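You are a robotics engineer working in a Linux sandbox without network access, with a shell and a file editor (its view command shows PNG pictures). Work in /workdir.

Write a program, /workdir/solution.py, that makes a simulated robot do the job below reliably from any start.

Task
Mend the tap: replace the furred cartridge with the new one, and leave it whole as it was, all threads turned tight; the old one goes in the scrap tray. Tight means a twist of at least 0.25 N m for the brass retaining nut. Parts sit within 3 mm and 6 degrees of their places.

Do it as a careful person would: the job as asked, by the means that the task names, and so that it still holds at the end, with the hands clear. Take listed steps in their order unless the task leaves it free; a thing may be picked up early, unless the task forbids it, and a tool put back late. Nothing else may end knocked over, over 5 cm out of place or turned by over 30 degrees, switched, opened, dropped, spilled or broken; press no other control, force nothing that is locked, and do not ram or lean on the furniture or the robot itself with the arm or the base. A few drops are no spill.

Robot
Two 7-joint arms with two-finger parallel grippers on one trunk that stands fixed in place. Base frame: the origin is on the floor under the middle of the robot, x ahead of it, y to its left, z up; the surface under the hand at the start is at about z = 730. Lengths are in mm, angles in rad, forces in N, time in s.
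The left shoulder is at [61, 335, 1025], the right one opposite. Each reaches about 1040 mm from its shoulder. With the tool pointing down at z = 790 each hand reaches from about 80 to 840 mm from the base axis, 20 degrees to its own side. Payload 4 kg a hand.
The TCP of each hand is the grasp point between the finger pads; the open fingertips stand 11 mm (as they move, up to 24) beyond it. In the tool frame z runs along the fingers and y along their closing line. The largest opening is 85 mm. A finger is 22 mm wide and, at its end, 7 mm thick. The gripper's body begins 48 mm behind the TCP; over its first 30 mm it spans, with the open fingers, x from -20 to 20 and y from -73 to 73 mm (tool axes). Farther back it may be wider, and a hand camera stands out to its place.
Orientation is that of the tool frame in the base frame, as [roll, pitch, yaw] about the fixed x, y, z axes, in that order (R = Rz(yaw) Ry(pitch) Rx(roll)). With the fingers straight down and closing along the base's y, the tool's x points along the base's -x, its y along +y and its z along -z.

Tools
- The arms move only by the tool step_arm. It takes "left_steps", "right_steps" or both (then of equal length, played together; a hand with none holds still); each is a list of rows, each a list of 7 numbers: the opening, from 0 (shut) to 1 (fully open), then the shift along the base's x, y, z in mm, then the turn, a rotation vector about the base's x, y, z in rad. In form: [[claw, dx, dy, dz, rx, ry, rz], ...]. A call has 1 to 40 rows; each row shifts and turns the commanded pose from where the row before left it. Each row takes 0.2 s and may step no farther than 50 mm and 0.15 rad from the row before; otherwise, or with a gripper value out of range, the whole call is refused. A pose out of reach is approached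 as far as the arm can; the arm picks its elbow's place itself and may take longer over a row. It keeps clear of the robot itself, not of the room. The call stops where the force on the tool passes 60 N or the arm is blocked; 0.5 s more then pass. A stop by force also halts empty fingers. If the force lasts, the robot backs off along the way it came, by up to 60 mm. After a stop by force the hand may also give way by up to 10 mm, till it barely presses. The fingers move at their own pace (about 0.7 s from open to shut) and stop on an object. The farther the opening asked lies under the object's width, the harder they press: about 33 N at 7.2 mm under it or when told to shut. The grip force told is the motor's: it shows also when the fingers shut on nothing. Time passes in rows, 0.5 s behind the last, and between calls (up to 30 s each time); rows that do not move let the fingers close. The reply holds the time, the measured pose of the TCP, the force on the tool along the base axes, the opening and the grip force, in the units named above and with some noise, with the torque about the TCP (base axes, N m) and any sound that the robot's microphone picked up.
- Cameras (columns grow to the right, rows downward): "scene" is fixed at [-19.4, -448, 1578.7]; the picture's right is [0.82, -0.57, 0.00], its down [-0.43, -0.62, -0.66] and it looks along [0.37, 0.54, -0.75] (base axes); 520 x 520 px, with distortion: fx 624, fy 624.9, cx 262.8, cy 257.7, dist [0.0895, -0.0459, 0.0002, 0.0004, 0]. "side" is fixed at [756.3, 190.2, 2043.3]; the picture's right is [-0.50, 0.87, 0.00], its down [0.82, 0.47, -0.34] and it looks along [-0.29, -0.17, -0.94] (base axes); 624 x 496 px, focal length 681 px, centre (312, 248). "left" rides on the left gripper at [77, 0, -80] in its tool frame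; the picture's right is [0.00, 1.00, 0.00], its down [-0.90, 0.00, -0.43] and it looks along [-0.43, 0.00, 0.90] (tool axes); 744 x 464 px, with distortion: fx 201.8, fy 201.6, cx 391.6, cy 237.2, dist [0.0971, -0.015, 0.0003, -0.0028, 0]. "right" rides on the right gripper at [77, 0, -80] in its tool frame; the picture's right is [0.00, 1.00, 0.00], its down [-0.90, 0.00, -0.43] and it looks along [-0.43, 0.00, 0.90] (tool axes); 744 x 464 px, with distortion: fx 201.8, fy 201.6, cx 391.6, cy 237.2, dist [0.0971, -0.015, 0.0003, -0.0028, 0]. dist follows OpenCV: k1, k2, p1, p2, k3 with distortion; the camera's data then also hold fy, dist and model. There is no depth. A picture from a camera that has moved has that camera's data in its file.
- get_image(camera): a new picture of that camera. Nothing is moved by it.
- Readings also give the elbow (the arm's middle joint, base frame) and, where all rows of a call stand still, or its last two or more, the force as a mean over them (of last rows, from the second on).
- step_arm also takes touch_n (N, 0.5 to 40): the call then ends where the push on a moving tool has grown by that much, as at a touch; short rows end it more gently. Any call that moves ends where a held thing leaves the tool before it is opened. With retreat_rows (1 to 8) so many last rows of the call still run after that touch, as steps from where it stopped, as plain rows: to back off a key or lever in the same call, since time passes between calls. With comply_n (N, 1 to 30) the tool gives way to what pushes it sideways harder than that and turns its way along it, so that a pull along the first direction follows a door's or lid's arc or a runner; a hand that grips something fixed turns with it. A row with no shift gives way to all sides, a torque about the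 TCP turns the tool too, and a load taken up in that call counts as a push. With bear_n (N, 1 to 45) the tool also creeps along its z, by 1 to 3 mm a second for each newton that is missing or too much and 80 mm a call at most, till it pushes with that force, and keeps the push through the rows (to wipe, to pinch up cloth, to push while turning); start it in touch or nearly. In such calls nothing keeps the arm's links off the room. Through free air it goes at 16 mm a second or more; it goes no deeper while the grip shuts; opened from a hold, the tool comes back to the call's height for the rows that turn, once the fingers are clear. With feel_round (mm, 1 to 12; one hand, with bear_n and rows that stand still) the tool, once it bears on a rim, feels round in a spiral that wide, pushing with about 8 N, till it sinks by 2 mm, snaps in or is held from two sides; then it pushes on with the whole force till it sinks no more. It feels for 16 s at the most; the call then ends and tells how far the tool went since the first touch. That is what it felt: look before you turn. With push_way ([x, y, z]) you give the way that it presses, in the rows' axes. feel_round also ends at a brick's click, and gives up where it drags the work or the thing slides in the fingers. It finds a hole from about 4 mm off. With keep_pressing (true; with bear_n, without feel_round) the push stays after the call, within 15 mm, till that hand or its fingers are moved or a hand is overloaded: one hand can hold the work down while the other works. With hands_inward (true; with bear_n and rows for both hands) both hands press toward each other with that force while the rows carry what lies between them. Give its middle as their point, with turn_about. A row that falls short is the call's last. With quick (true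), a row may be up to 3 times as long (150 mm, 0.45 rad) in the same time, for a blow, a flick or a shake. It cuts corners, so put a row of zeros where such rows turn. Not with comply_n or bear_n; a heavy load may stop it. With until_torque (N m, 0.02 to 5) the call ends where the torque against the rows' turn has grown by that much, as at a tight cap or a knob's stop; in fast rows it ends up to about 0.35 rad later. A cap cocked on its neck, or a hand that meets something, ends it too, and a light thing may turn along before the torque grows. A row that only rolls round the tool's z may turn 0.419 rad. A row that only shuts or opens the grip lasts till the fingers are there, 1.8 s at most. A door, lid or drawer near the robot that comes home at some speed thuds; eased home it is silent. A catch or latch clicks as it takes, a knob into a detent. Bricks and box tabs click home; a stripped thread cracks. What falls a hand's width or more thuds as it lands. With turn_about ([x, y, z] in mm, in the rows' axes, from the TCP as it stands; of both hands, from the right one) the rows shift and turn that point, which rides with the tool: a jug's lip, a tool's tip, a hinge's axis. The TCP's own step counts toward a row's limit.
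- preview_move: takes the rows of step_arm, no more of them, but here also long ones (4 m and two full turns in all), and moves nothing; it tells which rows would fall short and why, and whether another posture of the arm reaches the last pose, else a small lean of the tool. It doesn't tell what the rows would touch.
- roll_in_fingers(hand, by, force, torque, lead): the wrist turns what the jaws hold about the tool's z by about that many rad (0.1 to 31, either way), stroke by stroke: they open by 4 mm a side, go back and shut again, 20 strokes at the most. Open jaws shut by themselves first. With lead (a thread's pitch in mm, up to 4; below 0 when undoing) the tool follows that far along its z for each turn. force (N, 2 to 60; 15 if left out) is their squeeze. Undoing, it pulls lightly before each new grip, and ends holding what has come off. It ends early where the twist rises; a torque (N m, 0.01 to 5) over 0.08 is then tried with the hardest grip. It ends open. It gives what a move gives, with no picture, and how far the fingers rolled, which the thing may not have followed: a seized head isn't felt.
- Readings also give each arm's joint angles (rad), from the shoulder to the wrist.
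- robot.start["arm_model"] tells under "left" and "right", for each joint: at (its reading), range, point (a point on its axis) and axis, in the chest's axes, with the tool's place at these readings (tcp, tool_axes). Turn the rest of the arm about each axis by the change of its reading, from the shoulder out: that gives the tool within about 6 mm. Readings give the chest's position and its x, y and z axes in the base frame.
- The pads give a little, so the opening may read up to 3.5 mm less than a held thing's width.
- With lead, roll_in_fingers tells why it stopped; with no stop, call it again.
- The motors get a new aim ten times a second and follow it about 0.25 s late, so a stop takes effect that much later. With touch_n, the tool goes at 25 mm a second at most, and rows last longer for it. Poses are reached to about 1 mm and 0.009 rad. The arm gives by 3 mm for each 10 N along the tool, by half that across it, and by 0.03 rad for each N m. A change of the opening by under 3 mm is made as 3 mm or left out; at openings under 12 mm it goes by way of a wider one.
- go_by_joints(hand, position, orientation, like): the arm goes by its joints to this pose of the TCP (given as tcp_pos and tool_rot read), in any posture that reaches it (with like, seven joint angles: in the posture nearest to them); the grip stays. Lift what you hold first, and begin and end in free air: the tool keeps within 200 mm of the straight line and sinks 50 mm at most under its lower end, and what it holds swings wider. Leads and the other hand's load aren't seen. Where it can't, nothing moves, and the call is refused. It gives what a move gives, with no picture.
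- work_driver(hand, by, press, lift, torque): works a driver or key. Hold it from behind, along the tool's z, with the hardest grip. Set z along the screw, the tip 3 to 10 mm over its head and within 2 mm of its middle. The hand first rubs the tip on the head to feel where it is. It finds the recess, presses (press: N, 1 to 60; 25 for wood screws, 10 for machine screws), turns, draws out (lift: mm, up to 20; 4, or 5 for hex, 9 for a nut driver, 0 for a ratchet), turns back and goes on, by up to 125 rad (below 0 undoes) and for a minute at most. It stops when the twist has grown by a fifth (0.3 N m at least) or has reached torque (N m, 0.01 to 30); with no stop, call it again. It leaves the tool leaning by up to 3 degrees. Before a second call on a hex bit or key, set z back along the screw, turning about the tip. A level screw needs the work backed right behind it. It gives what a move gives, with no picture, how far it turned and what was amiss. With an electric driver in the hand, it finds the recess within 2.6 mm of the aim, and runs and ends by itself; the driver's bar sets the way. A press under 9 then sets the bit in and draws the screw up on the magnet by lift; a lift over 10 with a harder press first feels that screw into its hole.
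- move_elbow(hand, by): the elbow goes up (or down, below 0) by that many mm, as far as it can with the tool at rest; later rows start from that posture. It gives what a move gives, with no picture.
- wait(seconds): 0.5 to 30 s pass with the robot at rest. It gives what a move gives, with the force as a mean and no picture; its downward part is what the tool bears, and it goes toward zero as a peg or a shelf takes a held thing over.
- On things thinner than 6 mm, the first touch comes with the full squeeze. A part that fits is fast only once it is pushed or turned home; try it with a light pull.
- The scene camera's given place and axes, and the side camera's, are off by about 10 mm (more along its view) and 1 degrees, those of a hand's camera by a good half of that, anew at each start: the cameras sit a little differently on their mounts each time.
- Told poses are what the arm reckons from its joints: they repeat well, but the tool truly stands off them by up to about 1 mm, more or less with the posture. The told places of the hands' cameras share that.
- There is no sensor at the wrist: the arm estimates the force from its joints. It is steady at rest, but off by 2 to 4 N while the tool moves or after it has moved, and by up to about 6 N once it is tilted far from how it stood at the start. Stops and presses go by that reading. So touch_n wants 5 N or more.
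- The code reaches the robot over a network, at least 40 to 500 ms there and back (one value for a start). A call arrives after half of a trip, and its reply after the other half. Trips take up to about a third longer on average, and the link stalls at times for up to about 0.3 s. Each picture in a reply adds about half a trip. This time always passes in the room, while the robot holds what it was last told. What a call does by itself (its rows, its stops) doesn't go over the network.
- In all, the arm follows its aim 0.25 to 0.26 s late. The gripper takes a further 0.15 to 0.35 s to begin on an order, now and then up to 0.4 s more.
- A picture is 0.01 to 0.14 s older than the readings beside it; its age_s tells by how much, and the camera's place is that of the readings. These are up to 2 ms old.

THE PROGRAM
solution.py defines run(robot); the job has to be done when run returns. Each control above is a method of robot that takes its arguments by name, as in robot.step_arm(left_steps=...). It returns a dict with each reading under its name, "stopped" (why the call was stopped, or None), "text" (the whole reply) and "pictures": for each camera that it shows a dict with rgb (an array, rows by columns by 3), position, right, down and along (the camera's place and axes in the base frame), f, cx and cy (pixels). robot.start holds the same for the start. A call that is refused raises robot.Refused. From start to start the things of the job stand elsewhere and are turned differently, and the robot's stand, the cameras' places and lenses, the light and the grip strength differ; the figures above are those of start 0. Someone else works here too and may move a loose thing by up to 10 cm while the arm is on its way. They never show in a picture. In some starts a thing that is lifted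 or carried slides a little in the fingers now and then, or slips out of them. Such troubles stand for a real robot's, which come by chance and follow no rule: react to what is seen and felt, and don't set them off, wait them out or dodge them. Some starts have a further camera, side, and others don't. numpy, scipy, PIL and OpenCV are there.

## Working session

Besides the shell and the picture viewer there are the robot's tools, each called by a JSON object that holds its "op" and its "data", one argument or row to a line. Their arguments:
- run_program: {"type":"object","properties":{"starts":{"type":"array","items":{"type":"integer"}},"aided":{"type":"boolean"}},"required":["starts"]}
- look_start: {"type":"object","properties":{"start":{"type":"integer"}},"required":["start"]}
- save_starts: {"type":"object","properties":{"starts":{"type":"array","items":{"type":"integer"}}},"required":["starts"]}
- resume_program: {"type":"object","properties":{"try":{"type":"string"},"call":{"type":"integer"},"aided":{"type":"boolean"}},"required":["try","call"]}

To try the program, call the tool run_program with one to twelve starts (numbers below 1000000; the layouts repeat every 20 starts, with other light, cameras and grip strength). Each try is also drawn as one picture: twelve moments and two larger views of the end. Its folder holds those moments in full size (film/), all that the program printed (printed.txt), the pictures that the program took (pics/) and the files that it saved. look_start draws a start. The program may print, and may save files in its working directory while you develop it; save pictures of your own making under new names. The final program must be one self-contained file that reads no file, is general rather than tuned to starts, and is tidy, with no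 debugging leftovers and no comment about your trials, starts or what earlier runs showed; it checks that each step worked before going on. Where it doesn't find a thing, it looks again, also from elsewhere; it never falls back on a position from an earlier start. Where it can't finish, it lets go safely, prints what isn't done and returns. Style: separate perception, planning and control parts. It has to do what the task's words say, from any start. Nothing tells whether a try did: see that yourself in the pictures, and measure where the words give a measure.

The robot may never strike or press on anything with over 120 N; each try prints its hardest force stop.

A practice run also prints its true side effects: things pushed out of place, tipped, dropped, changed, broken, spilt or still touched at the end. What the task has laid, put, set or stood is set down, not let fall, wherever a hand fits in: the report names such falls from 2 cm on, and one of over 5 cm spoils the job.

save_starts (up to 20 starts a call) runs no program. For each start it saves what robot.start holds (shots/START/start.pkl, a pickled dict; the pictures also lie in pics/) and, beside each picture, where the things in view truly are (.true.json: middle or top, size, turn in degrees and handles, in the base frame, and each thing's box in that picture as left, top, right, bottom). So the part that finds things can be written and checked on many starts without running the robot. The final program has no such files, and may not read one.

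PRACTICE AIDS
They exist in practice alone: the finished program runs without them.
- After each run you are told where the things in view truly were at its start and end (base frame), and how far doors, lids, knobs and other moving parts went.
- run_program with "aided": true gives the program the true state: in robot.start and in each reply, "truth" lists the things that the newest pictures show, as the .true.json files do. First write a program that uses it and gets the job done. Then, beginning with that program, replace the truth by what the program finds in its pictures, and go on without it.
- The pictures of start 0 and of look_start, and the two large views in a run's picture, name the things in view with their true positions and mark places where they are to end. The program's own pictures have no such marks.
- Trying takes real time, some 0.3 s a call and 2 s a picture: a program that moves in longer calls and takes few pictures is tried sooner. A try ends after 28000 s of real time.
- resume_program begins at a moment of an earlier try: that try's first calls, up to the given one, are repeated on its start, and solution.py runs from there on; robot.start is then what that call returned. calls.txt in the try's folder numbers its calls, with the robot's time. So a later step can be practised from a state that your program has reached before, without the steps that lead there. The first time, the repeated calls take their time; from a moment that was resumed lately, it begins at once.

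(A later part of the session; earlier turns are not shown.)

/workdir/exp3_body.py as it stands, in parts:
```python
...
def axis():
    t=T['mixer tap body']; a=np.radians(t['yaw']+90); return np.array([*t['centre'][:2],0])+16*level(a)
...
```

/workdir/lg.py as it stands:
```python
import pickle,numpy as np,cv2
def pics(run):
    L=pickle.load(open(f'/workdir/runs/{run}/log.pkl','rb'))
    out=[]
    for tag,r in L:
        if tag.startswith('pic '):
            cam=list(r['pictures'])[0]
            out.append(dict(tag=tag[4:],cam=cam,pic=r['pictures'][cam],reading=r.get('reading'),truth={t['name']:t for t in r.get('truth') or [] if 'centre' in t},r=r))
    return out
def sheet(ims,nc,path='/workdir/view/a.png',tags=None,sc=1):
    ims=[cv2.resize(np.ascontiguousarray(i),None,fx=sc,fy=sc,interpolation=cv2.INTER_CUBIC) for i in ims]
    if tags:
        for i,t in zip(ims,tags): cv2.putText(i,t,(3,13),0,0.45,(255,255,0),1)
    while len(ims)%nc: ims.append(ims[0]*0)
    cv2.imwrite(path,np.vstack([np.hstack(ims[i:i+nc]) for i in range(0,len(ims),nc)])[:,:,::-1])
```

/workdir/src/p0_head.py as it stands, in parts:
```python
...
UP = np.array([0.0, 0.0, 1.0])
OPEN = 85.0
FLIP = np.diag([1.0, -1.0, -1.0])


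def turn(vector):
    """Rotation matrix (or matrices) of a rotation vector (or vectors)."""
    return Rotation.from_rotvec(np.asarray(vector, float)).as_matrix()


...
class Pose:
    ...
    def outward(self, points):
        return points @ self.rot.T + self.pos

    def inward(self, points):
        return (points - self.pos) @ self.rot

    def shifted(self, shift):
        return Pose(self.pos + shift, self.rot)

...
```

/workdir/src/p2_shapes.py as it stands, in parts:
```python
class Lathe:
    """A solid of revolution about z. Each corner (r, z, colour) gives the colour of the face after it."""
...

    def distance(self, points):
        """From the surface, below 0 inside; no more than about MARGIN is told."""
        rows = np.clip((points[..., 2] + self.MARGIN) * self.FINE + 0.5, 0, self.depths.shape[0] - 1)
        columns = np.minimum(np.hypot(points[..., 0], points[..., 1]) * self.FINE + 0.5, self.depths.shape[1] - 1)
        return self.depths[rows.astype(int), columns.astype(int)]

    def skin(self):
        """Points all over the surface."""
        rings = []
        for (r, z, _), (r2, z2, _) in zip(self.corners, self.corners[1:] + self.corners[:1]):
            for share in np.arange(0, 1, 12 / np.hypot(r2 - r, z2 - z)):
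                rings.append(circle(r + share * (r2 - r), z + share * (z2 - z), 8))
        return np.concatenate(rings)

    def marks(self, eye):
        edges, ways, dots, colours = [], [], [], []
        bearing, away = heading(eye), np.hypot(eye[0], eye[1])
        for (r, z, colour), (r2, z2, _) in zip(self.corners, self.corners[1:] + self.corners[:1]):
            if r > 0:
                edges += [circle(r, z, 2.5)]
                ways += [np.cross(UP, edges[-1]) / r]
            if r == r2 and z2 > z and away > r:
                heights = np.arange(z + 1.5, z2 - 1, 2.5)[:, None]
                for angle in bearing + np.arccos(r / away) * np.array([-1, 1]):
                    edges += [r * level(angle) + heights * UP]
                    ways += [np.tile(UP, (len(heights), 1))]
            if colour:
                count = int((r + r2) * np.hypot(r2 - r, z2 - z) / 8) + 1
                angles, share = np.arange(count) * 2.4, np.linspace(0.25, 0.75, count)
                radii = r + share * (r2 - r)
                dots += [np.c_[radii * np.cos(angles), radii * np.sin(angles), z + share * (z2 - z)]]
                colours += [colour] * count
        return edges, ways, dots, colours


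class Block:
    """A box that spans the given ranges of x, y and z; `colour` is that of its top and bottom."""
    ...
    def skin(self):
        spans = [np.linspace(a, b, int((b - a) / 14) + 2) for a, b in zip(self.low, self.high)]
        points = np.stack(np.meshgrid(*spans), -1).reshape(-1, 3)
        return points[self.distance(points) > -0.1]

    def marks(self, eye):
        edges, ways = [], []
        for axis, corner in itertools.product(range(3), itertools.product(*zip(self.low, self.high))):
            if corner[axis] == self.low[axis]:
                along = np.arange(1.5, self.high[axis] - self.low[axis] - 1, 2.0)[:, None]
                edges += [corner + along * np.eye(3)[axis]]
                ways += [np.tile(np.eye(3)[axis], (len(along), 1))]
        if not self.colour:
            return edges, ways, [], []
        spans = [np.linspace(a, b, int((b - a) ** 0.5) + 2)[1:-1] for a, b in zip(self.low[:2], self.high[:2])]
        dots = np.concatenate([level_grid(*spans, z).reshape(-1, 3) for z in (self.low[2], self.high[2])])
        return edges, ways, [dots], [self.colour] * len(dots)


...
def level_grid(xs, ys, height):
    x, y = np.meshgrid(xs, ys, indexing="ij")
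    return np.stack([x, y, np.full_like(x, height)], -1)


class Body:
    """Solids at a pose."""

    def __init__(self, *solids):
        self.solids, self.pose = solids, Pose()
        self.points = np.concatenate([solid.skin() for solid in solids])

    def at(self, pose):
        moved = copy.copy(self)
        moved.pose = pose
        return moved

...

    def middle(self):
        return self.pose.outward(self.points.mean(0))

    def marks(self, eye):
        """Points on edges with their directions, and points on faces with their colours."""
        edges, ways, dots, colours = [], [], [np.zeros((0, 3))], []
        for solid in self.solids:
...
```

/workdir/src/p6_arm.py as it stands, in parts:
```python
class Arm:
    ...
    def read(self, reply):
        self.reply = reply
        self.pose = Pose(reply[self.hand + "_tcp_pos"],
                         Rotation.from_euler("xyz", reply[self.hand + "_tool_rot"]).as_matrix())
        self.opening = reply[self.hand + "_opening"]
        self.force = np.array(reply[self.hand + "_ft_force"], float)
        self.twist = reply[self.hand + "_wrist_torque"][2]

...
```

View /workdir/start0/pics/000_scene.png

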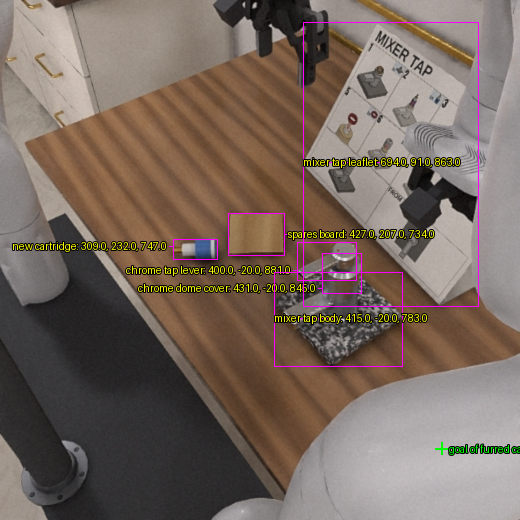

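View /workdir/start0/pics/000_side.png

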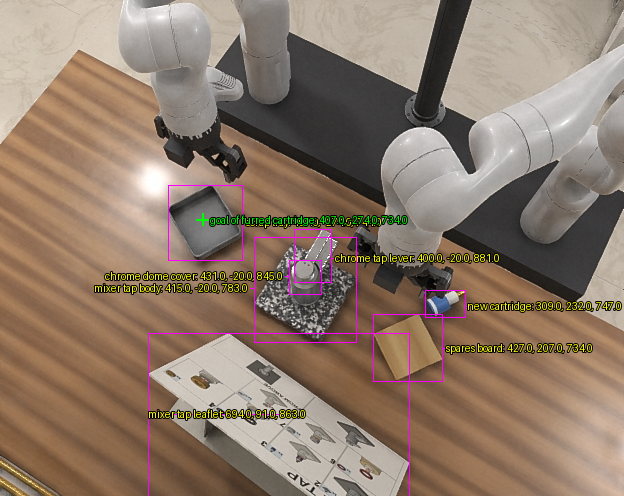

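```bash
cd /workdir; (OMP_NUM_THREADS=1 timeout 3000 python t6.py red black nut cart dome > o1.txt 2>&1 &) ; cat > t15.py <<'E'
import lg,sys
ims=[];tags=[]
for s in (24,47,50):
    P=lg.pics(f'020_start{s}')
    for p in P:
        if p['tag']=='ready': ims.append(p['pic']['rgb']); tags.append(f"{s} {p['cam']} {p['tag']}")
lg.sheet(ims,2,tags=tags)
E
python t15.py
```

```text
(no output)
```

View /workdir/view/a.png

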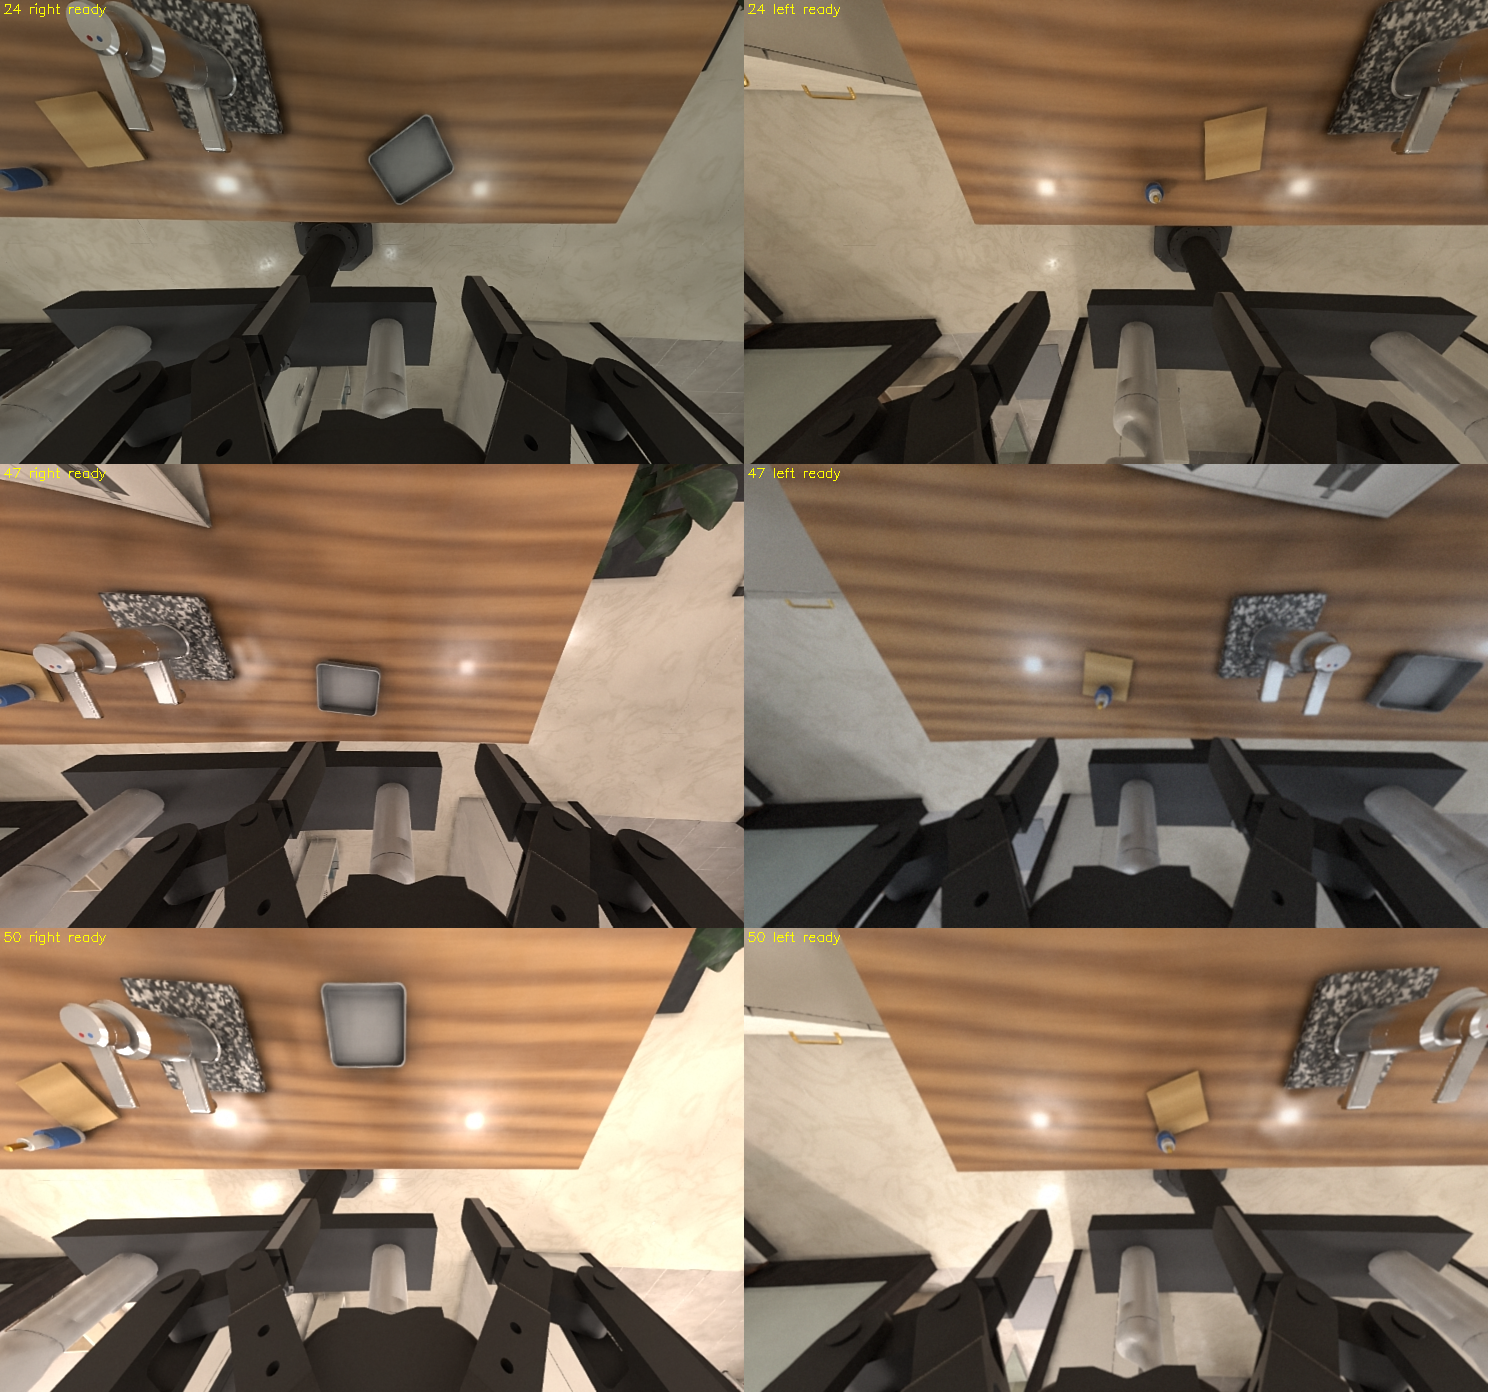

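```bash
cd /workdir; for s in 20 21 23 24 25 29 30 32 33 35 36 37; do echo "== $s"; grep -h -A1 -E "SLID|LOST|MOVED|left the tool" runs/019_start$s/printed.txt | grep -v "^--" | sed -e "s/{'name.*'centre'/centre/" -e "s/'size.*'yaw'/yaw/" | cut -c1-230 | head -12; done; cat o1.txt
```

```text
== 20
-4.4 -12.1 -17.1 -22.5 -23.5 -23.9   !!MOVED chrome dome cover [432.0, -21.0, 849.0] [434.0, -21.0, 845.0] take chrome tap lever 114.5
  !!MOVED mixer tap body [417.0, -21.0, 787.0] [418.0, -21.0, 783.0] take chrome tap lever 114.5
      heard pop take chrome tap lever
   STOP t=454 [432.6, -20.8, 906.6] F [-0.4, 0.6, -1.7] Tz 0.03 op 25.6 [ 0.8  0.6  0.1  1.6 -0.1  1.  -0.6] stopped in row 3 (right hand): the held thing left the tool; the comma
stopped in row 3 (right hand): the held thing left the tool; the commanded pose is now the measured one
       chrome dome cover [433.0, -22.0, 845.0] -90.0 0
== 21
  !!SLID black pressure ring [ 0.5  0.7 21. ] [ 0.3 -0.2 23.2] centre: [361.0, -191.0, 890.0], yaw: -108.0, 'tilt': 0, 'foot_top_z': [886.0, 894.0]} fetch black pressure ring
    t=261 [360.7, -191.2, 913.2] F [1.4, 2.0, 1.7] Tz -0.01 op 33.2 [ 0.1  0.3 -0.4  2.1  0.1  0.8 -0.6] 
  !!SLID black pressure ring [ 0.3 -0.2 23.2] [ 0.4  0.6 25.1] centre: [582.0, -73.0, 888.0], yaw: -108.0, 'tilt': 0, 'foot_top_z': [884.0, 892.0]} fetch black pressure ring
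    t=263 [581.6, -72.4, 913.1] F [-0.2, 2.6, 1.0] Tz 0.06 op 33.2 [ 0.3  0.8 -0.3  1.2  0.2  1.2 -0.6] 
== 23
   STOP t=71 [490.8, 362.1, 825.2] F [0.2, -0.9, 0.6] Tz -0.06 op 0.0 [-0.5  0.8 -0.1  1.7 -0.7  1.1 -0.6] stopped in row 2 (left hand): the held thing left the tool; the comman
stopped in row 2 (left hand): the held thing left the tool; the commanded pose is now the measured one
  !!SLID new cartridge [-10.6  -0.3   0.3] [ -4.    2.3 104.3] centre: [496.0, 292.0, 748.0], yaw: -171.0, 'tilt': 90, 'foot_top_z': [723.0, 772.0]} stand new cartridge
    t=71 [490.8, 362.1, 825.2] F [0.2, -0.9, 0.6] Tz -0.06 op 0.0 [-0.5  0.8 -0.1  1.7 -0.7  1.1 -0.6] stopped in row 2 (left hand): the held thing left the tool; the comman
  rolled2 t=71 [490.8, 362.1, 825.2] F [0.2, -0.9, 0.6] Tz -0.06 op 0.0 [-0.5  0.8 -0.1  1.7 -0.7  1.1 -0.6] stopped in row 2 (left hand): the held thing left the tool; the comman
       new cartridge [496.0, 292.0, 748.0] -171.0 90
  !!SLID new cartridge [ -4.    2.3 104.3] [-37.9   2.7  63.5] centre: [496.0, 292.0, 748.0], yaw: -171.0, 'tilt': 90, 'foot_top_z': [723.0, 772.0]} stand new cartridge
    t=72 [490.8, 361.8, 771.9] F [0.4, -0.1, -0.3] Tz -0.01 op 0.0 [-0.5  0.9 -0.1  1.7 -0.7  1.  -0.6] 
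  !!SLID new cartridge [-37.9   2.7  63.5] [-48.7   2.6  50.8] centre: [496.0, 292.0, 748.0], yaw: -171.0, 'tilt': 90, 'foot_top_z': [723.0, 772.0]} stand new cartridge
    t=74 [490.8, 361.8, 755.4] F [0.9, -1.9, 2.9] Tz -0.09 op 0.0 [-0.5  0.9 -0.1  1.7 -0.7  1.  -0.5] 
  !!SLID brass retaining nut [-1.5 -0.7 16.3] [-1.5  1.  15.4] centre: [420.0, 79.0, 743.0], yaw: -117.0, 'tilt': 0, 'foot_top_z': [730.0, 755.0]} take brass retaining nut
    t=236 [421.4, 79.9, 758.4] F [-1.0, -1.4, 0.1] Tz 0.16 op 49.6 [ 0.6  0.9 -0.5  1.5  0.5  0.8 -1.2] stopped in row 6 (right hand): the force on the tool changed by as muc
== 24
  !!MOVED chrome dome cover [629.0, -73.0, 845.0] [621.0, -227.0, 845.0] take chrome tap lever 87.5
  !!MOVED mixer tap body [613.0, -73.0, 783.0] [605.0, -227.0, 783.0] take chrome tap lever 87.5
      heard pop take chrome tap lever
  !!SLID chrome tap lever [-31.9   0.   13.3] [-33.1  -0.9   5.9] centre: [590.0, -227.0, 882.0], yaw: -90.0, 'tilt': 0, 'foot_top_z': [869.0, 896.0]} take chrome tap lever
    t=88 [623.0, -227.8, 888.5] F [-1.9, 0.4, 2.9] Tz 0.01 op 38.2 [ 0.3  0.8  0.3  1.3 -0.2  1.1 -0. ] stopped in row 7 (right hand): the force on the tool passed its limit 
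  !!MOVED chrome tap lever [589.0, -227.0, 881.0] [323.0, -133.0, 246.0] take chrome dome cover 105.2
      heard pop take chrome dome cover
  !!MOVED chrome tap lever [323.0, -133.0, 246.0] [341.0, -240.0, 129.0] pic lifted off chrome dome cover None
  !!MOVED chrome tap lever [341.0, -240.0, 129.0] [362.0, -282.0, 11.0] take chrome dome cover 107.8
      heard thud take chrome dome cover
== 25
  !!SLID new cartridge [-10.8  -0.2  -0.8] [-9.1  1.2 -0.5] centre: [556.0, 193.0, 833.0], yaw: 62.0, 'tilt': 10, 'foot_top_z': [791.0, 876.0]} stand new cartridge
    t=72 [556.4, 198.5, 825.7] F [1.6, 1.2, 0.2] Tz -0.19 op 34.4 [-0.1  1.   0.2  1.4 -0.9  1.4 -0.6] 
  !!SLID brass retaining nut [ 0.7  0.9 14.8] [ 2.  -0.8 14.2] centre: [529.0, -70.0, 901.0], yaw: 29.0, 'tilt': 0, 'foot_top_z': [888.0, 913.0]} put brass retaining nut
    t=373 [531.1, -70.3, 915.2] F [-2.6, 0.9, -2.0] Tz -0.05 op 49.7 [-0.   1.  -1.2  1.3  0.9  1.4  1.5] 
== 29
   STOP t=418 [531.3, -119.4, 899.0] F [-0.2, 0.1, -1.1] Tz -0.05 op 28.4 [ 0.5  0.6  0.1  1.5 -0.1  1.  -0.4] stopped in row 3 (right hand): the held thing left the tool; the comma
stopped in row 3 (right hand): the held thing left the tool; the commanded pose is now the measured one
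       chrome dome cover [531.0, -120.0, 845.0] -90.0 0
== 30
   STOP t=184 [582.3, -22.7, 916.1] F [-0.3, 1.3, 0.5] Tz -0.22 op 26.5 [ 0.1  1.  -1.   1.   0.8  1.5  1.7] stopped in row 4 (right hand): the held thing left the tool; the comma
stopped in row 4 (right hand): the held thing left the tool; the commanded pose is now the measured one
  !!SLID brass retaining nut [-0.9  0.2 15.2] [ 2.7 -0.7 73.1] centre: [580.0, -22.0, 843.0], yaw: 29.0, 'tilt': 0, 'foot_top_z': [830.0, 855.0]} take brass retaining nut
    t=184 [582.3, -22.7, 916.1] F [-0.3, 1.3, 0.5] Tz -0.22 op 26.5 [ 0.1  1.  -1.   1.   0.8  1.5  1.7] stopped in row 4 (right hand): the held thing left the tool; the comma
  !!SLID brass retaining nut [ 2.7 -0.7 73.1] [-2.4 -0.3 73.8] centre: [580.0, -22.0, 843.0], yaw: 29.0, 'tilt': 0, 'foot_top_z': [830.0, 855.0]} take brass retaining nut
    t=189 [582.5, -22.2, 916.8] F [-0.1, 0.1, 1.5] Tz -0.35 op 0.0 [ 0.3  0.9 -0.5  1.   0.4  1.3 -0.8] 
LOST brass retaining nut 0.0
       brass retaining nut [580.0, -22.0, 843.0] 29.0 0
== 32
  !!MOVED chrome dome cover [630.0, 28.0, 845.0] [622.0, -125.0, 845.0] take chrome tap lever 90.1
  !!MOVED mixer tap body [614.0, 28.0, 783.0] [606.0, -125.0, 783.0] take chrome tap lever 90.1
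      heard pop take chrome tap lever
  !!SLID chrome tap lever [-31.6  -0.1  13.6] [-32.9  -0.5   5.7] centre: [591.0, -125.0, 882.0], yaw: -92.0, 'tilt': 0, 'foot_top_z': [869.0, 896.0]} take chrome tap lever
    t=90 [623.8, -125.4, 888.5] F [-7.2, 0.9, 5.4] Tz 0.09 op 38.1 [ 0.5  0.8  0.4  1.2 -0.3  1.2 -0.2] stopped in row 7 (right hand): the force on the tool passed its limit 
-1.8 -4.8   !!MOVED chrome tap lever [591.0, -124.0, 881.0] [587.0, -124.0, 871.0] take chrome dome cover 105.5
      heard pop, pop take chrome dome cover
  !!MOVED chrome tap lever [587.0, -124.0, 871.0] [425.0, -100.0, 740.0] take chrome dome cover 106.5
  !!MOVED chrome tap lever [425.0, -100.0, 740.0] [428.0, -98.0, 743.0] pic ontap gripped chrome dome cover None
       chrome dome cover [491.0, -79.0, 752.0] -91.0 0
  !!MOVED new cartridge [622.0, -110.0, 875.0] [548.0, -216.0, 748.0] fetch black pressure ring 313.7
  !!MOVED scrap tray [542.0, -301.0, 744.0] [541.0, -306.0, 744.0] fetch black pressure ring 313.7
== 33
   STOP t=422 [481.1, -120.7, 906.2] F [0.5, -1.7, -1.2] Tz -0.12 op 25.2 [ 0.4  0.5 -0.1  1.6  0.1  1.  -0.5] stopped in row 3 (right hand): the held thing left the tool; the comma
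stopped in row 3 (right hand): the held thing left the tool; the commanded pose is now the measured one
       chrome dome cover [481.0, -120.0, 845.0] -90.0 0
== 35
  !!SLID new cartridge [-11.2  -0.7  -0.3] [-12.3   1.   -0.4] centre: [393.0, 100.0, 770.0], yaw: 156.0, 'tilt': 0, 'foot_top_z': [730.0, 809.0]} stand new cartridge
    t=72 [397.5, 108.0, 761.7] F [-0.4, 0.2, -0.6] Tz 0.2 op 34.3 [-0.1  0.9 -0.3  1.8 -0.5  0.8 -0.6] stopped in row 6 (left hand): the force on the tool changed by as much
  !!MOVED furred cartridge [531.0, -70.0, 841.0] [530.0, -73.0, 841.0] pic lifted off chrome tap lever None
       chrome tap lever [490.0, -231.0, 743.0] -90.0 0
== 36
  !!SLID new cartridge [-18.9  -0.5   8. ] [-19.4   0.2  28.2] centre: [414.0, 309.0, 752.0], yaw: -7.0, 'tilt': 91, 'foot_top_z': [731.0, 773.0]} stand new cartridge
    t=55 [411.7, 289.9, 780.3] F [1.5, 1.5, -1.5] Tz 0.07 op 33.6 [-0.2  0.6 -0.5  2.1  0.6  0.5  1. ] 
  !!SLID new cartridge [-19.4   0.2  28.2] [-14.2   1.9  41.4] centre: [416.0, 303.0, 747.0], yaw: -7.0, 'tilt': 90, 'foot_top_z': [726.0, 768.0]} stand new cartridge
    t=57 [415.2, 288.7, 788.4] F [-0.4, -0.3, 0.8] Tz 0.12 op 0.0 [-0.2  0.6 -0.5  2.1  0.6  0.5  1. ] stopped in row 3 (left hand): the force on the tool changed by as much
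   STOP t=295 [441.3, -277.9, 913.1] F [2.1, 1.7, -1.2] Tz -0.13 op 0.0 [ 0.5  0.4  0.5  1.9 -0.2  0.9  0.1] stopped in row 5 (right hand): the held thing left the tool; the comma
stopped in row 5 (right hand): the held thing left the tool; the commanded pose is now the measured one
  !!SLID black pressure ring [ 0.  -0.3 21.5] [-40.5 -90.6 178. ] centre: [400.0, -186.0, 736.0], yaw: 72.0, 'tilt': 178, 'foot_top_z': [731.0, 740.0]} take black pressure ring
    t=295 [441.3, -277.9, 913.1] F [2.1, 1.7, -1.2] Tz -0.13 op 0.0 [ 0.5  0.4  0.5  1.9 -0.2  0.9  0.1] stopped in row 5 (right hand): the held thing left the tool; the comma
LOST black pressure ring 0.0
       black pressure ring [400.0, -186.0, 736.0] 72.0 178
  !!SLID furred cartridge [ 0.2  0.  26.3] [  0.8   0.3 112.4] centre: [431.0, -70.0, 841.0], yaw: -90.0, 'tilt': 0, 'foot_top_z': [802.0, 881.0]} take furred cartridge
    t=309 [430.6, -69.9, 953.4] F [2.1, 1.3, -2.6] Tz -0.05 op 22.1 [ 0.9  0.4  0.4  1.6 -0.2  1.1 -0.4] 
== 37
  !!MOVED chrome dome cover [579.0, 78.0, 845.0] [571.0, -72.0, 845.0] take chrome tap lever 98.6
  !!MOVED mixer tap body [564.0, 78.0, 783.0] [555.0, -71.0, 783.0] take chrome tap lever 98.6
      heard pop take chrome tap lever
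  !!SLID chrome tap lever [-31.4   0.3  13.7] [-32.4  -1.1   7.8] centre: [540.0, -71.0, 882.0], yaw: -90.0, 'tilt': 0, 'foot_top_z': [869.0, 896.0]} take chrome tap lever
    t=99 [572.2, -71.8, 890.5] F [-1.5, -0.2, 1.3] Tz 0.09 op 38.1 [ 0.6  0.7  0.3  1.3 -0.2  1.1 -0.3] stopped in row 7 (right hand): the force on the tool passed its limit 
  !!MOVED chrome tap lever [539.0, -72.0, 881.0] [407.0, -118.0, 741.0] take chrome dome cover 120.6
      heard pop take chrome dome cover
   STOP t=143 [441.3, 190.3, 775.9] F [0.0, -0.5, 0.9] Tz 0.35 op 0.0 [ 1.   1.1  0.2  1.  -0.2  1.1 -0.8] stopped in row 11 (right hand): the held thing left the tool; the comm
stopped in row 11 (right hand): the held thing left the tool; the commanded pose is now the measured one
  !!SLID red limiter ring [-0.8 -0.2 22.1] [-8.2 -3.8 41.9] centre: [433.0, 194.0, 734.0], yaw: -34.0, 'tilt': 0, 'foot_top_z': [730.0, 739.0]} take red limiter ring
    t=143 [441.3, 190.3, 775.9] F [0.0, -0.5, 0.9] Tz 0.35 op 0.0 [ 1.   1.1  0.2  1.  -0.2  1.1 -0.8] stopped in row 11 (right hand): the held thing left the tool; the comm
LOST red limiter ring 0.0
red [11.5 15.5  9.5] 0.467 [-0.62  0.71  0.  ]
black [12.   17.55  7.25] 0.483 [-0.58  0.54  0.  ]
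nut [25.   24.5  11.75 21.5 ] 0.618 [-0.56  0.51  0.  ]
cart [17.5  36.   11.25 59.5   4.5  78.  ] 0.562 [-1.45  0.14  0.  ]
dome [29.   32.   24.25 41.   12.   43.25 25.25] 0.673 [-1.57  0.43  0.  ]
```

```bash
cd /workdir; cp -r src src_old; python - <<'E'
import re
s=open('src/p2_shapes.py').read()
# nested bodies: marks give lists of arrays
s=s.replace('''    def marks(self, eye):
        """Points on edges with their directions, and points on faces with their colours."""
        edges, ways, dots, colours = [], [], [np.zeros((0, 3))], []
        for solid in self.solids:
            for whole, share in zip((edges, ways, dots, colours), solid.marks(self.pose.inward(eye))):
                whole += share
        return (self.pose.outward(np.concatenate(edges)), np.concatenate(ways) @ self.pose.rot.T,
                self.pose.outward(np.concatenate(dots)), np.array(colours))
''','''    def marks(self, eye):
        """Points on edges with their directions, and points on faces with their colours."""
        shares = [solid.marks(self.pose.inward(eye)) for solid in self.solids]
        edges, ways, dots, colours = (np.concatenate(kind) for kind in zip(*shares))
        return self.pose.outward(edges), ways @ self.pose.rot.T, self.pose.outward(dots), colours
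''')
s=s.replace('''        edges, ways, dots, colours = [], [], [], []
        bearing''','''        edges, ways, dots, colours = [], [], [NO_POINTS], []
        bearing''')
s=s.replace('''                colours += [colour] * count
        return edges, ways, dots, colours''','''                colours += [colour] * count
        return np.concatenate(edges), np.concatenate(ways), np.concatenate(dots), colours''')
s=s.replace('''        if not self.colour:
            return edges, ways, [], []
        spans = [np.linspace(a, b, int((b - a) ** 0.5) + 2)[1:-1] for a, b in zip(self.low[:2], self.high[:2])]
        dots = np.concatenate([level_grid(*spans, z).reshape(-1, 3) for z in (self.low[2], self.high[2])])
        return edges, ways, [dots], [self.colour] * len(dots)''','''        spans = [np.linspace(a, b, int((b - a) ** 0.5) + 2)[1:-1] for a, b in zip(self.low[:2], self.high[:2])]
        dots = np.concatenate([level_grid(*spans, z).reshape(-1, 3) for z in (self.low[2], self.high[2])])
        dots = dots if self.colour else NO_POINTS
        return np.concatenate(edges), np.concatenate(ways), dots, [self.colour] * len(dots)''')
s=s.replace("        return edges, ways, [], []\n\n\ndef circle","        return np.concatenate(edges), np.concatenate(ways), NO_POINTS, []\n\n\ndef circle")
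s=s.replace('"""Solids at a pose."""','"""Solids, or other bodies, together at a pose."""')
s=s.replace('''    def middle(self):
        return self.pose.outward(self.points.mean(0))
''','''    def middle(self):
        return self.pose.outward(self.points.mean(0))

    def tilt(self):
        return np.arccos(np.clip(self.pose.rot[2, 2], -1, 1))
''')
s=s.replace('''    def distance(self, points):
        inner = self.pose.inward(points)''','''    def moved(self, frame):
        return self.at(frame @ self.pose)

    def stood(self, spot):
        """Shifted to rest on a level surface at that spot."""
        return self.at(self.pose.shifted(spot - [*self.middle()[:2], self.skin()[:, 2].min()]))

    def distance(self, points):
        inner = self.pose.inward(points)''')
open('src/p2_shapes.py','w').write(s)
s=open('src/p0_head.py').read()
s=s.replace('''FLIP = np.diag([1.0, -1.0, -1.0])
''','''FLIP = np.diag([1.0, -1.0, -1.0])
NO_POINTS = np.zeros((0, 3))
''')
open('src/p0_head.py','w').write(s)
E
cat > src/p4_parts.py <<'E'
@dataclass(eq=False)
class Thing:
    """What is known beforehand of a thing. Its frame stands on its foot, z along its axis."""
    name: str
    shape: Body
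    colour: str
    symmetry: int = 0           # how often a full turn about z shows it the same; 0 for a round thing
    tilts: tuple = (0.0,)       # the tilts of its axis at which it may come to rest
    seat: float = 0.0           # the height of its foot in the whole tap
    grips: tuple = ()           # where to take it, standing and lying: height above its foot, width

    def rests(self):
        """A choice of the ways it may be turned at rest."""
        for tilt in self.tilts:
            span = 2 * np.pi / self.symmetry if self.symmetry else 2 * np.pi if 0 < tilt < np.pi else 0.1
            yield from (turn(UP * yaw) @ turn([tilt, 0, 0]) for yaw in np.arange(0, span, np.pi / 6))


def ring(name, colour, inner, outer, height, seat):
    shape = Lathe((inner, 0, colour), (outer, 0, colour), (outer, height, colour), (inner, height, colour))
    return Thing(name, Body(shape), colour, 0, (0, np.pi / 2), seat, ((height / 2, 2 * outer),))


def cartridge(name, body, neck, spindle):
    shape = Lathe((0, 0, None), (17.5, 0, body), (17.5, 36.3, body), (11.1, 36.3, neck), (11.1, 59.5, neck),
                  (4.5, 59.5, spindle), (4.5, 78.5, spindle), (0, 78.5, None))
    return Thing(name, Body(shape), body, 0, (0, np.pi / 2), 72, ((49.5, 22.2), (18, 35)))


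ANY_WAY = (0, np.pi / 2, np.pi)
LEVER = Thing("lever", Body(
    Lathe((5, 0, "grey"), (18.5, 0, "grey"), (18.5, 19.5, "grey"), (16, 23.5, "grey"), (0, 23.5, None),
          (0, 14, None), (5, 14, None)),
    Block((-82, -15), (-8.9, 8.9), (17.5, 24), "grey")), "grey", 1, ANY_WAY, 138, ((11, 38),))
DOME = Thing("dome cover", Body(
    Lathe((26.5, 0, None), (29, 0, "grey"), (29, 32, "grey"), (24.3, 40.5, "grey"), (12.5, 44.5, None),
          (12.5, 42.5, "grey"), (22.8, 38.5, "grey"), (26.5, 31, "grey"))), "grey", 0, ANY_WAY, 92, ((20, 58),))
NUT = Thing("retaining nut", Body(
    Lathe((22.5, 0, "brass"), (25, 0, "brass"), (25, 24.5, "brass"), (11.75, 24.5, None),
          (11.75, 21.3, "brass"), (22.5, 21.3, "brass"))), "brass", 0, ANY_WAY, 96, ((13, 50),))
LIMITER = ring("limiter ring", "red", 11.5, 15.8, 9.2, 121)
PRESSURE_RING = ring("pressure ring", "black", 11.9, 17.5, 7.5, 109)
OLD = cartridge("furred cartridge", "olive", "olive", "olive")
NEW = cartridge("new cartridge", "blue", "grey", "brass")
COVERS = (LEVER, DOME, LIMITER, NUT, PRESSURE_RING)     # from the top down

SLAB_TOP = 20.0
TAP_MOUTH = Lathe((19, 84, None), (28.5, 84, None), (28.5, 92, "grey"), (21.5, 92, None), (21.5, 105, "brass"),
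                  (19, 105, None))
TAP = Thing("tap", Body(
    Block((-74.5, 74.5), (-74.5, 74.5), (0, SLAB_TOP), "speckled"),
    Lathe((0, 20, None), (28.5, 20, None), (28.5, 92, "grey"), (21.5, 92, None), (21.5, 105, "brass"),
          (19, 105, None), (19, 72, None), (0, 72, None)),
    Block((-107, -25), (-13, 13), (68, 82), "grey")), "speckled", 1)
TRAY = Thing("scrap tray", Body(
    Block((-62, 62), (-51.5, 51.5), (0, 4), "grey"),
    *[Block((62 * side, 64.5 * side), (-54, 54), (0, 28)) for side in (-1, 1)],
    *[Block((-64.5, 64.5), (51.5 * side, 54 * side), (0, 28)) for side in (-1, 1)]), "grey", 2)
BOARD = Thing("spares board", Body(Block((-49.5, 49.5), (-49.5, 49.5), (0, 8), "board")), "board", 4)
E
grep -n "marks" -A3 src/p2_shapes.py | head -5; cat runs/020_start24/out.txt | grep drop | cut -c1-150;  for s in 26 32 37 43 47 50 56; do echo $s; grep drop runs/020_start$s/out.txt | cut -c1-110; done
```

```text
28:    def marks(self, eye):
29-        edges, ways, dots, colours = [], [], [NO_POINTS], []
30-        bearing, away = heading(eye), np.hypot(eye[0], eye[1])
31-        for (r, z, colour), (r2, z2, _) in zip(self.corners, self.corners[1:] + self.corners[:1]):
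--
  drop ('ap lever', [583.0, -261.0, 741.0], -3.0, 178, [727.0, 756.0]) [-48. -41.]
  drop ('me cover', [512.0, -203.0, 752.0], -89.0, 0, [730.0, 775.0]) [-9. -3.]
  drop ('ter ring', [377.0, 1189.0, 19.0], 107.0, 96, [-1.0, 40.0]) [ -84. 1299.]
  drop ('ning nut', [469.0, -246.0, 742.0], 120.0, 0, [730.0, 755.0]) [ 8. -6.]
  drop ('ure ring', [470.0, -21.0, 734.0], 83.0, 0, [730.0, 738.0]) [ 19. -21.]
  drop ('artridge', [838.0, 170.0, 748.0], 9.0, 90, [724.0, 771.0]) [267.  92.]
26
  drop ('ap lever', [381.0, -173.0, 743.0], -35.0, 0, [730.0, 756.0]) [-50.  -3.]
  drop ('me cover', [152.0, -223.0, 762.0], -87.0, 0, [740.0, 785.0]) [-169.  -73.]
  drop ('ter ring', [262.0, -59.0, 901.0], -107.0, 5, [895.0, 908.0]) [1. 1.]
  drop ('ning nut', [431.0, -20.0, 838.0], -90.0, 0, [826.0, 851.0]) [170. 170.]
    A.grip(op); A.step([A.aim]*5); pic(R,A,'dropped '+name); P('  drop',show(name),np.round(c(name)-q)[:2])
32
  drop ('ap lever', [635.0, 313.0, 743.0], -155.0, 0, [730.0, 756.0]) [  4. 133.]
  drop ('me cover', [542.0, -197.0, 29.0], -80.0, 90, [-11.0, 69.0]) [  21. -357.]
  drop ('ter ring', [487.0, 69.0, 735.0], -88.0, 179, [730.0, 740.0]) [26. -1.]
  drop ('ning nut', [630.0, 31.0, 838.0], -89.0, 0, [826.0, 851.0]) [ 169. -169.]
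    A.grip(op); A.step([A.aim]*5); pic(R,A,'dropped '+name); P('  drop',show(name),np.round(c(name)-q)[:2])
37
  drop ('ap lever', [716.0, 281.0, 746.0], -173.0, 90, [721.0, 770.0]) [135.  51.]
  drop ('me cover', [578.0, 189.0, 759.0], -99.0, 90, [728.0, 790.0]) [107. -21.]
  drop ('ter ring', [405.0, 117.0, 735.0], -116.0, 180, [731.0, 740.0]) [-6. -3.]
  drop ('ning nut', [580.0, 81.0, 838.0], -89.0, 0, [826.0, 851.0]) [ 169. -169.]
    A.grip(op); A.step([A.aim]*5); pic(R,A,'dropped '+name); P('  drop',show(name),np.round(c(name)-q)[:2])
43
  drop ('ap lever', [596.0, -151.0, 739.0], -12.0, 16, [713.0, 765.0]) [15. 19.]
  drop ('me cover', [-1020.0, 231.0, 35.0], -135.0, 38, [-4.0, 75.0]) [-1491.   381.]
  drop ('ter ring', [405.0, -92.0, 735.0], 53.0, 178, [730.0, 740.0]) [ -6. -32.]
  drop ('ning nut', [581.0, -20.0, 838.0], -90.0, 0, [826.0, 851.0]) [170. 170.]
    A.grip(op); A.step([A.aim]*5); pic(R,A,'dropped '+name); P('  drop',show(name),np.round(c(name)-q)[:2])
47
  drop ('ap lever', [421.0, 270.0, 743.0], -121.0, 0, [730.0, 756.0]) [-60.  40.]
  drop ('me cover', [-42.0, 283.0, 23.0], 123.0, 180, [0.0, 46.0]) [-413.   73.]
  drop ('ter ring', [380.0, 145.0, 745.0], -162.0, 90, [725.0, 765.0]) [69. 25.]
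  drop ('ning nut', [348.0, 260.0, 742.0], 20.0, 180, [730.0, 755.0]) [37. 10.]
  drop ('ure ring', [320.0, -4.0, 734.0], -169.0, 180, [730.0, 738.0]) [ 19. -14.]
  drop ('artridge', [355.0, -70.0, 748.0], -96.0, 90, [729.0, 766.0]) [-66.   0.]
50
  drop ('ap lever', [525.0, -265.0, 746.0], 48.0, 90, [721.0, 770.0]) [-56. -95.]
  drop ('me cover', [-160.0, -715.0, 29.0], 131.0, 90, [-8.0, 66.0]) [-631. -565.]
  drop ('ter ring', [397.0, -52.0, 734.0], -70.0, 0, [730.0, 739.0]) [-14.   8.]
  drop ('ning nut', [491.0, -137.0, 742.0], 143.0, 0, [730.0, 755.0]) [80. 53.]
  drop ('ure ring', [401.0, 77.0, 734.0], 88.0, 0, [730.0, 738.0]) [ 0. 27.]
  drop ('artridge', [433.0, 96.0, 748.0], 153.0, 90, [729.0, 766.0]) [-88. -34.]
56
  drop ('ap lever', [421.0, -203.0, 743.0], -101.0, 0, [730.0, 756.0]) [-10.  17.]
  drop ('me cover', [373.0, -236.0, 752.0], -106.0, 180, [730.0, 775.0]) [ 52. -36.]
  drop ('ter ring', [330.0, -167.0, 734.0], 118.0, 0, [730.0, 739.0]) [ 69. -57.]
  drop ('ning nut', [208.0, -296.0, 742.0], 145.0, 0, [730.0, 755.0]) [-53. -56.]
  drop ('ure ring', [248.0, 0.0, 902.0], -70.0, 9, [895.0, 909.0]) [-3.  0.]
  drop ('artridge', [431.0, -70.0, 841.0], -90.0, 0, [802.0, 881.0]) [  60. -150.]
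```

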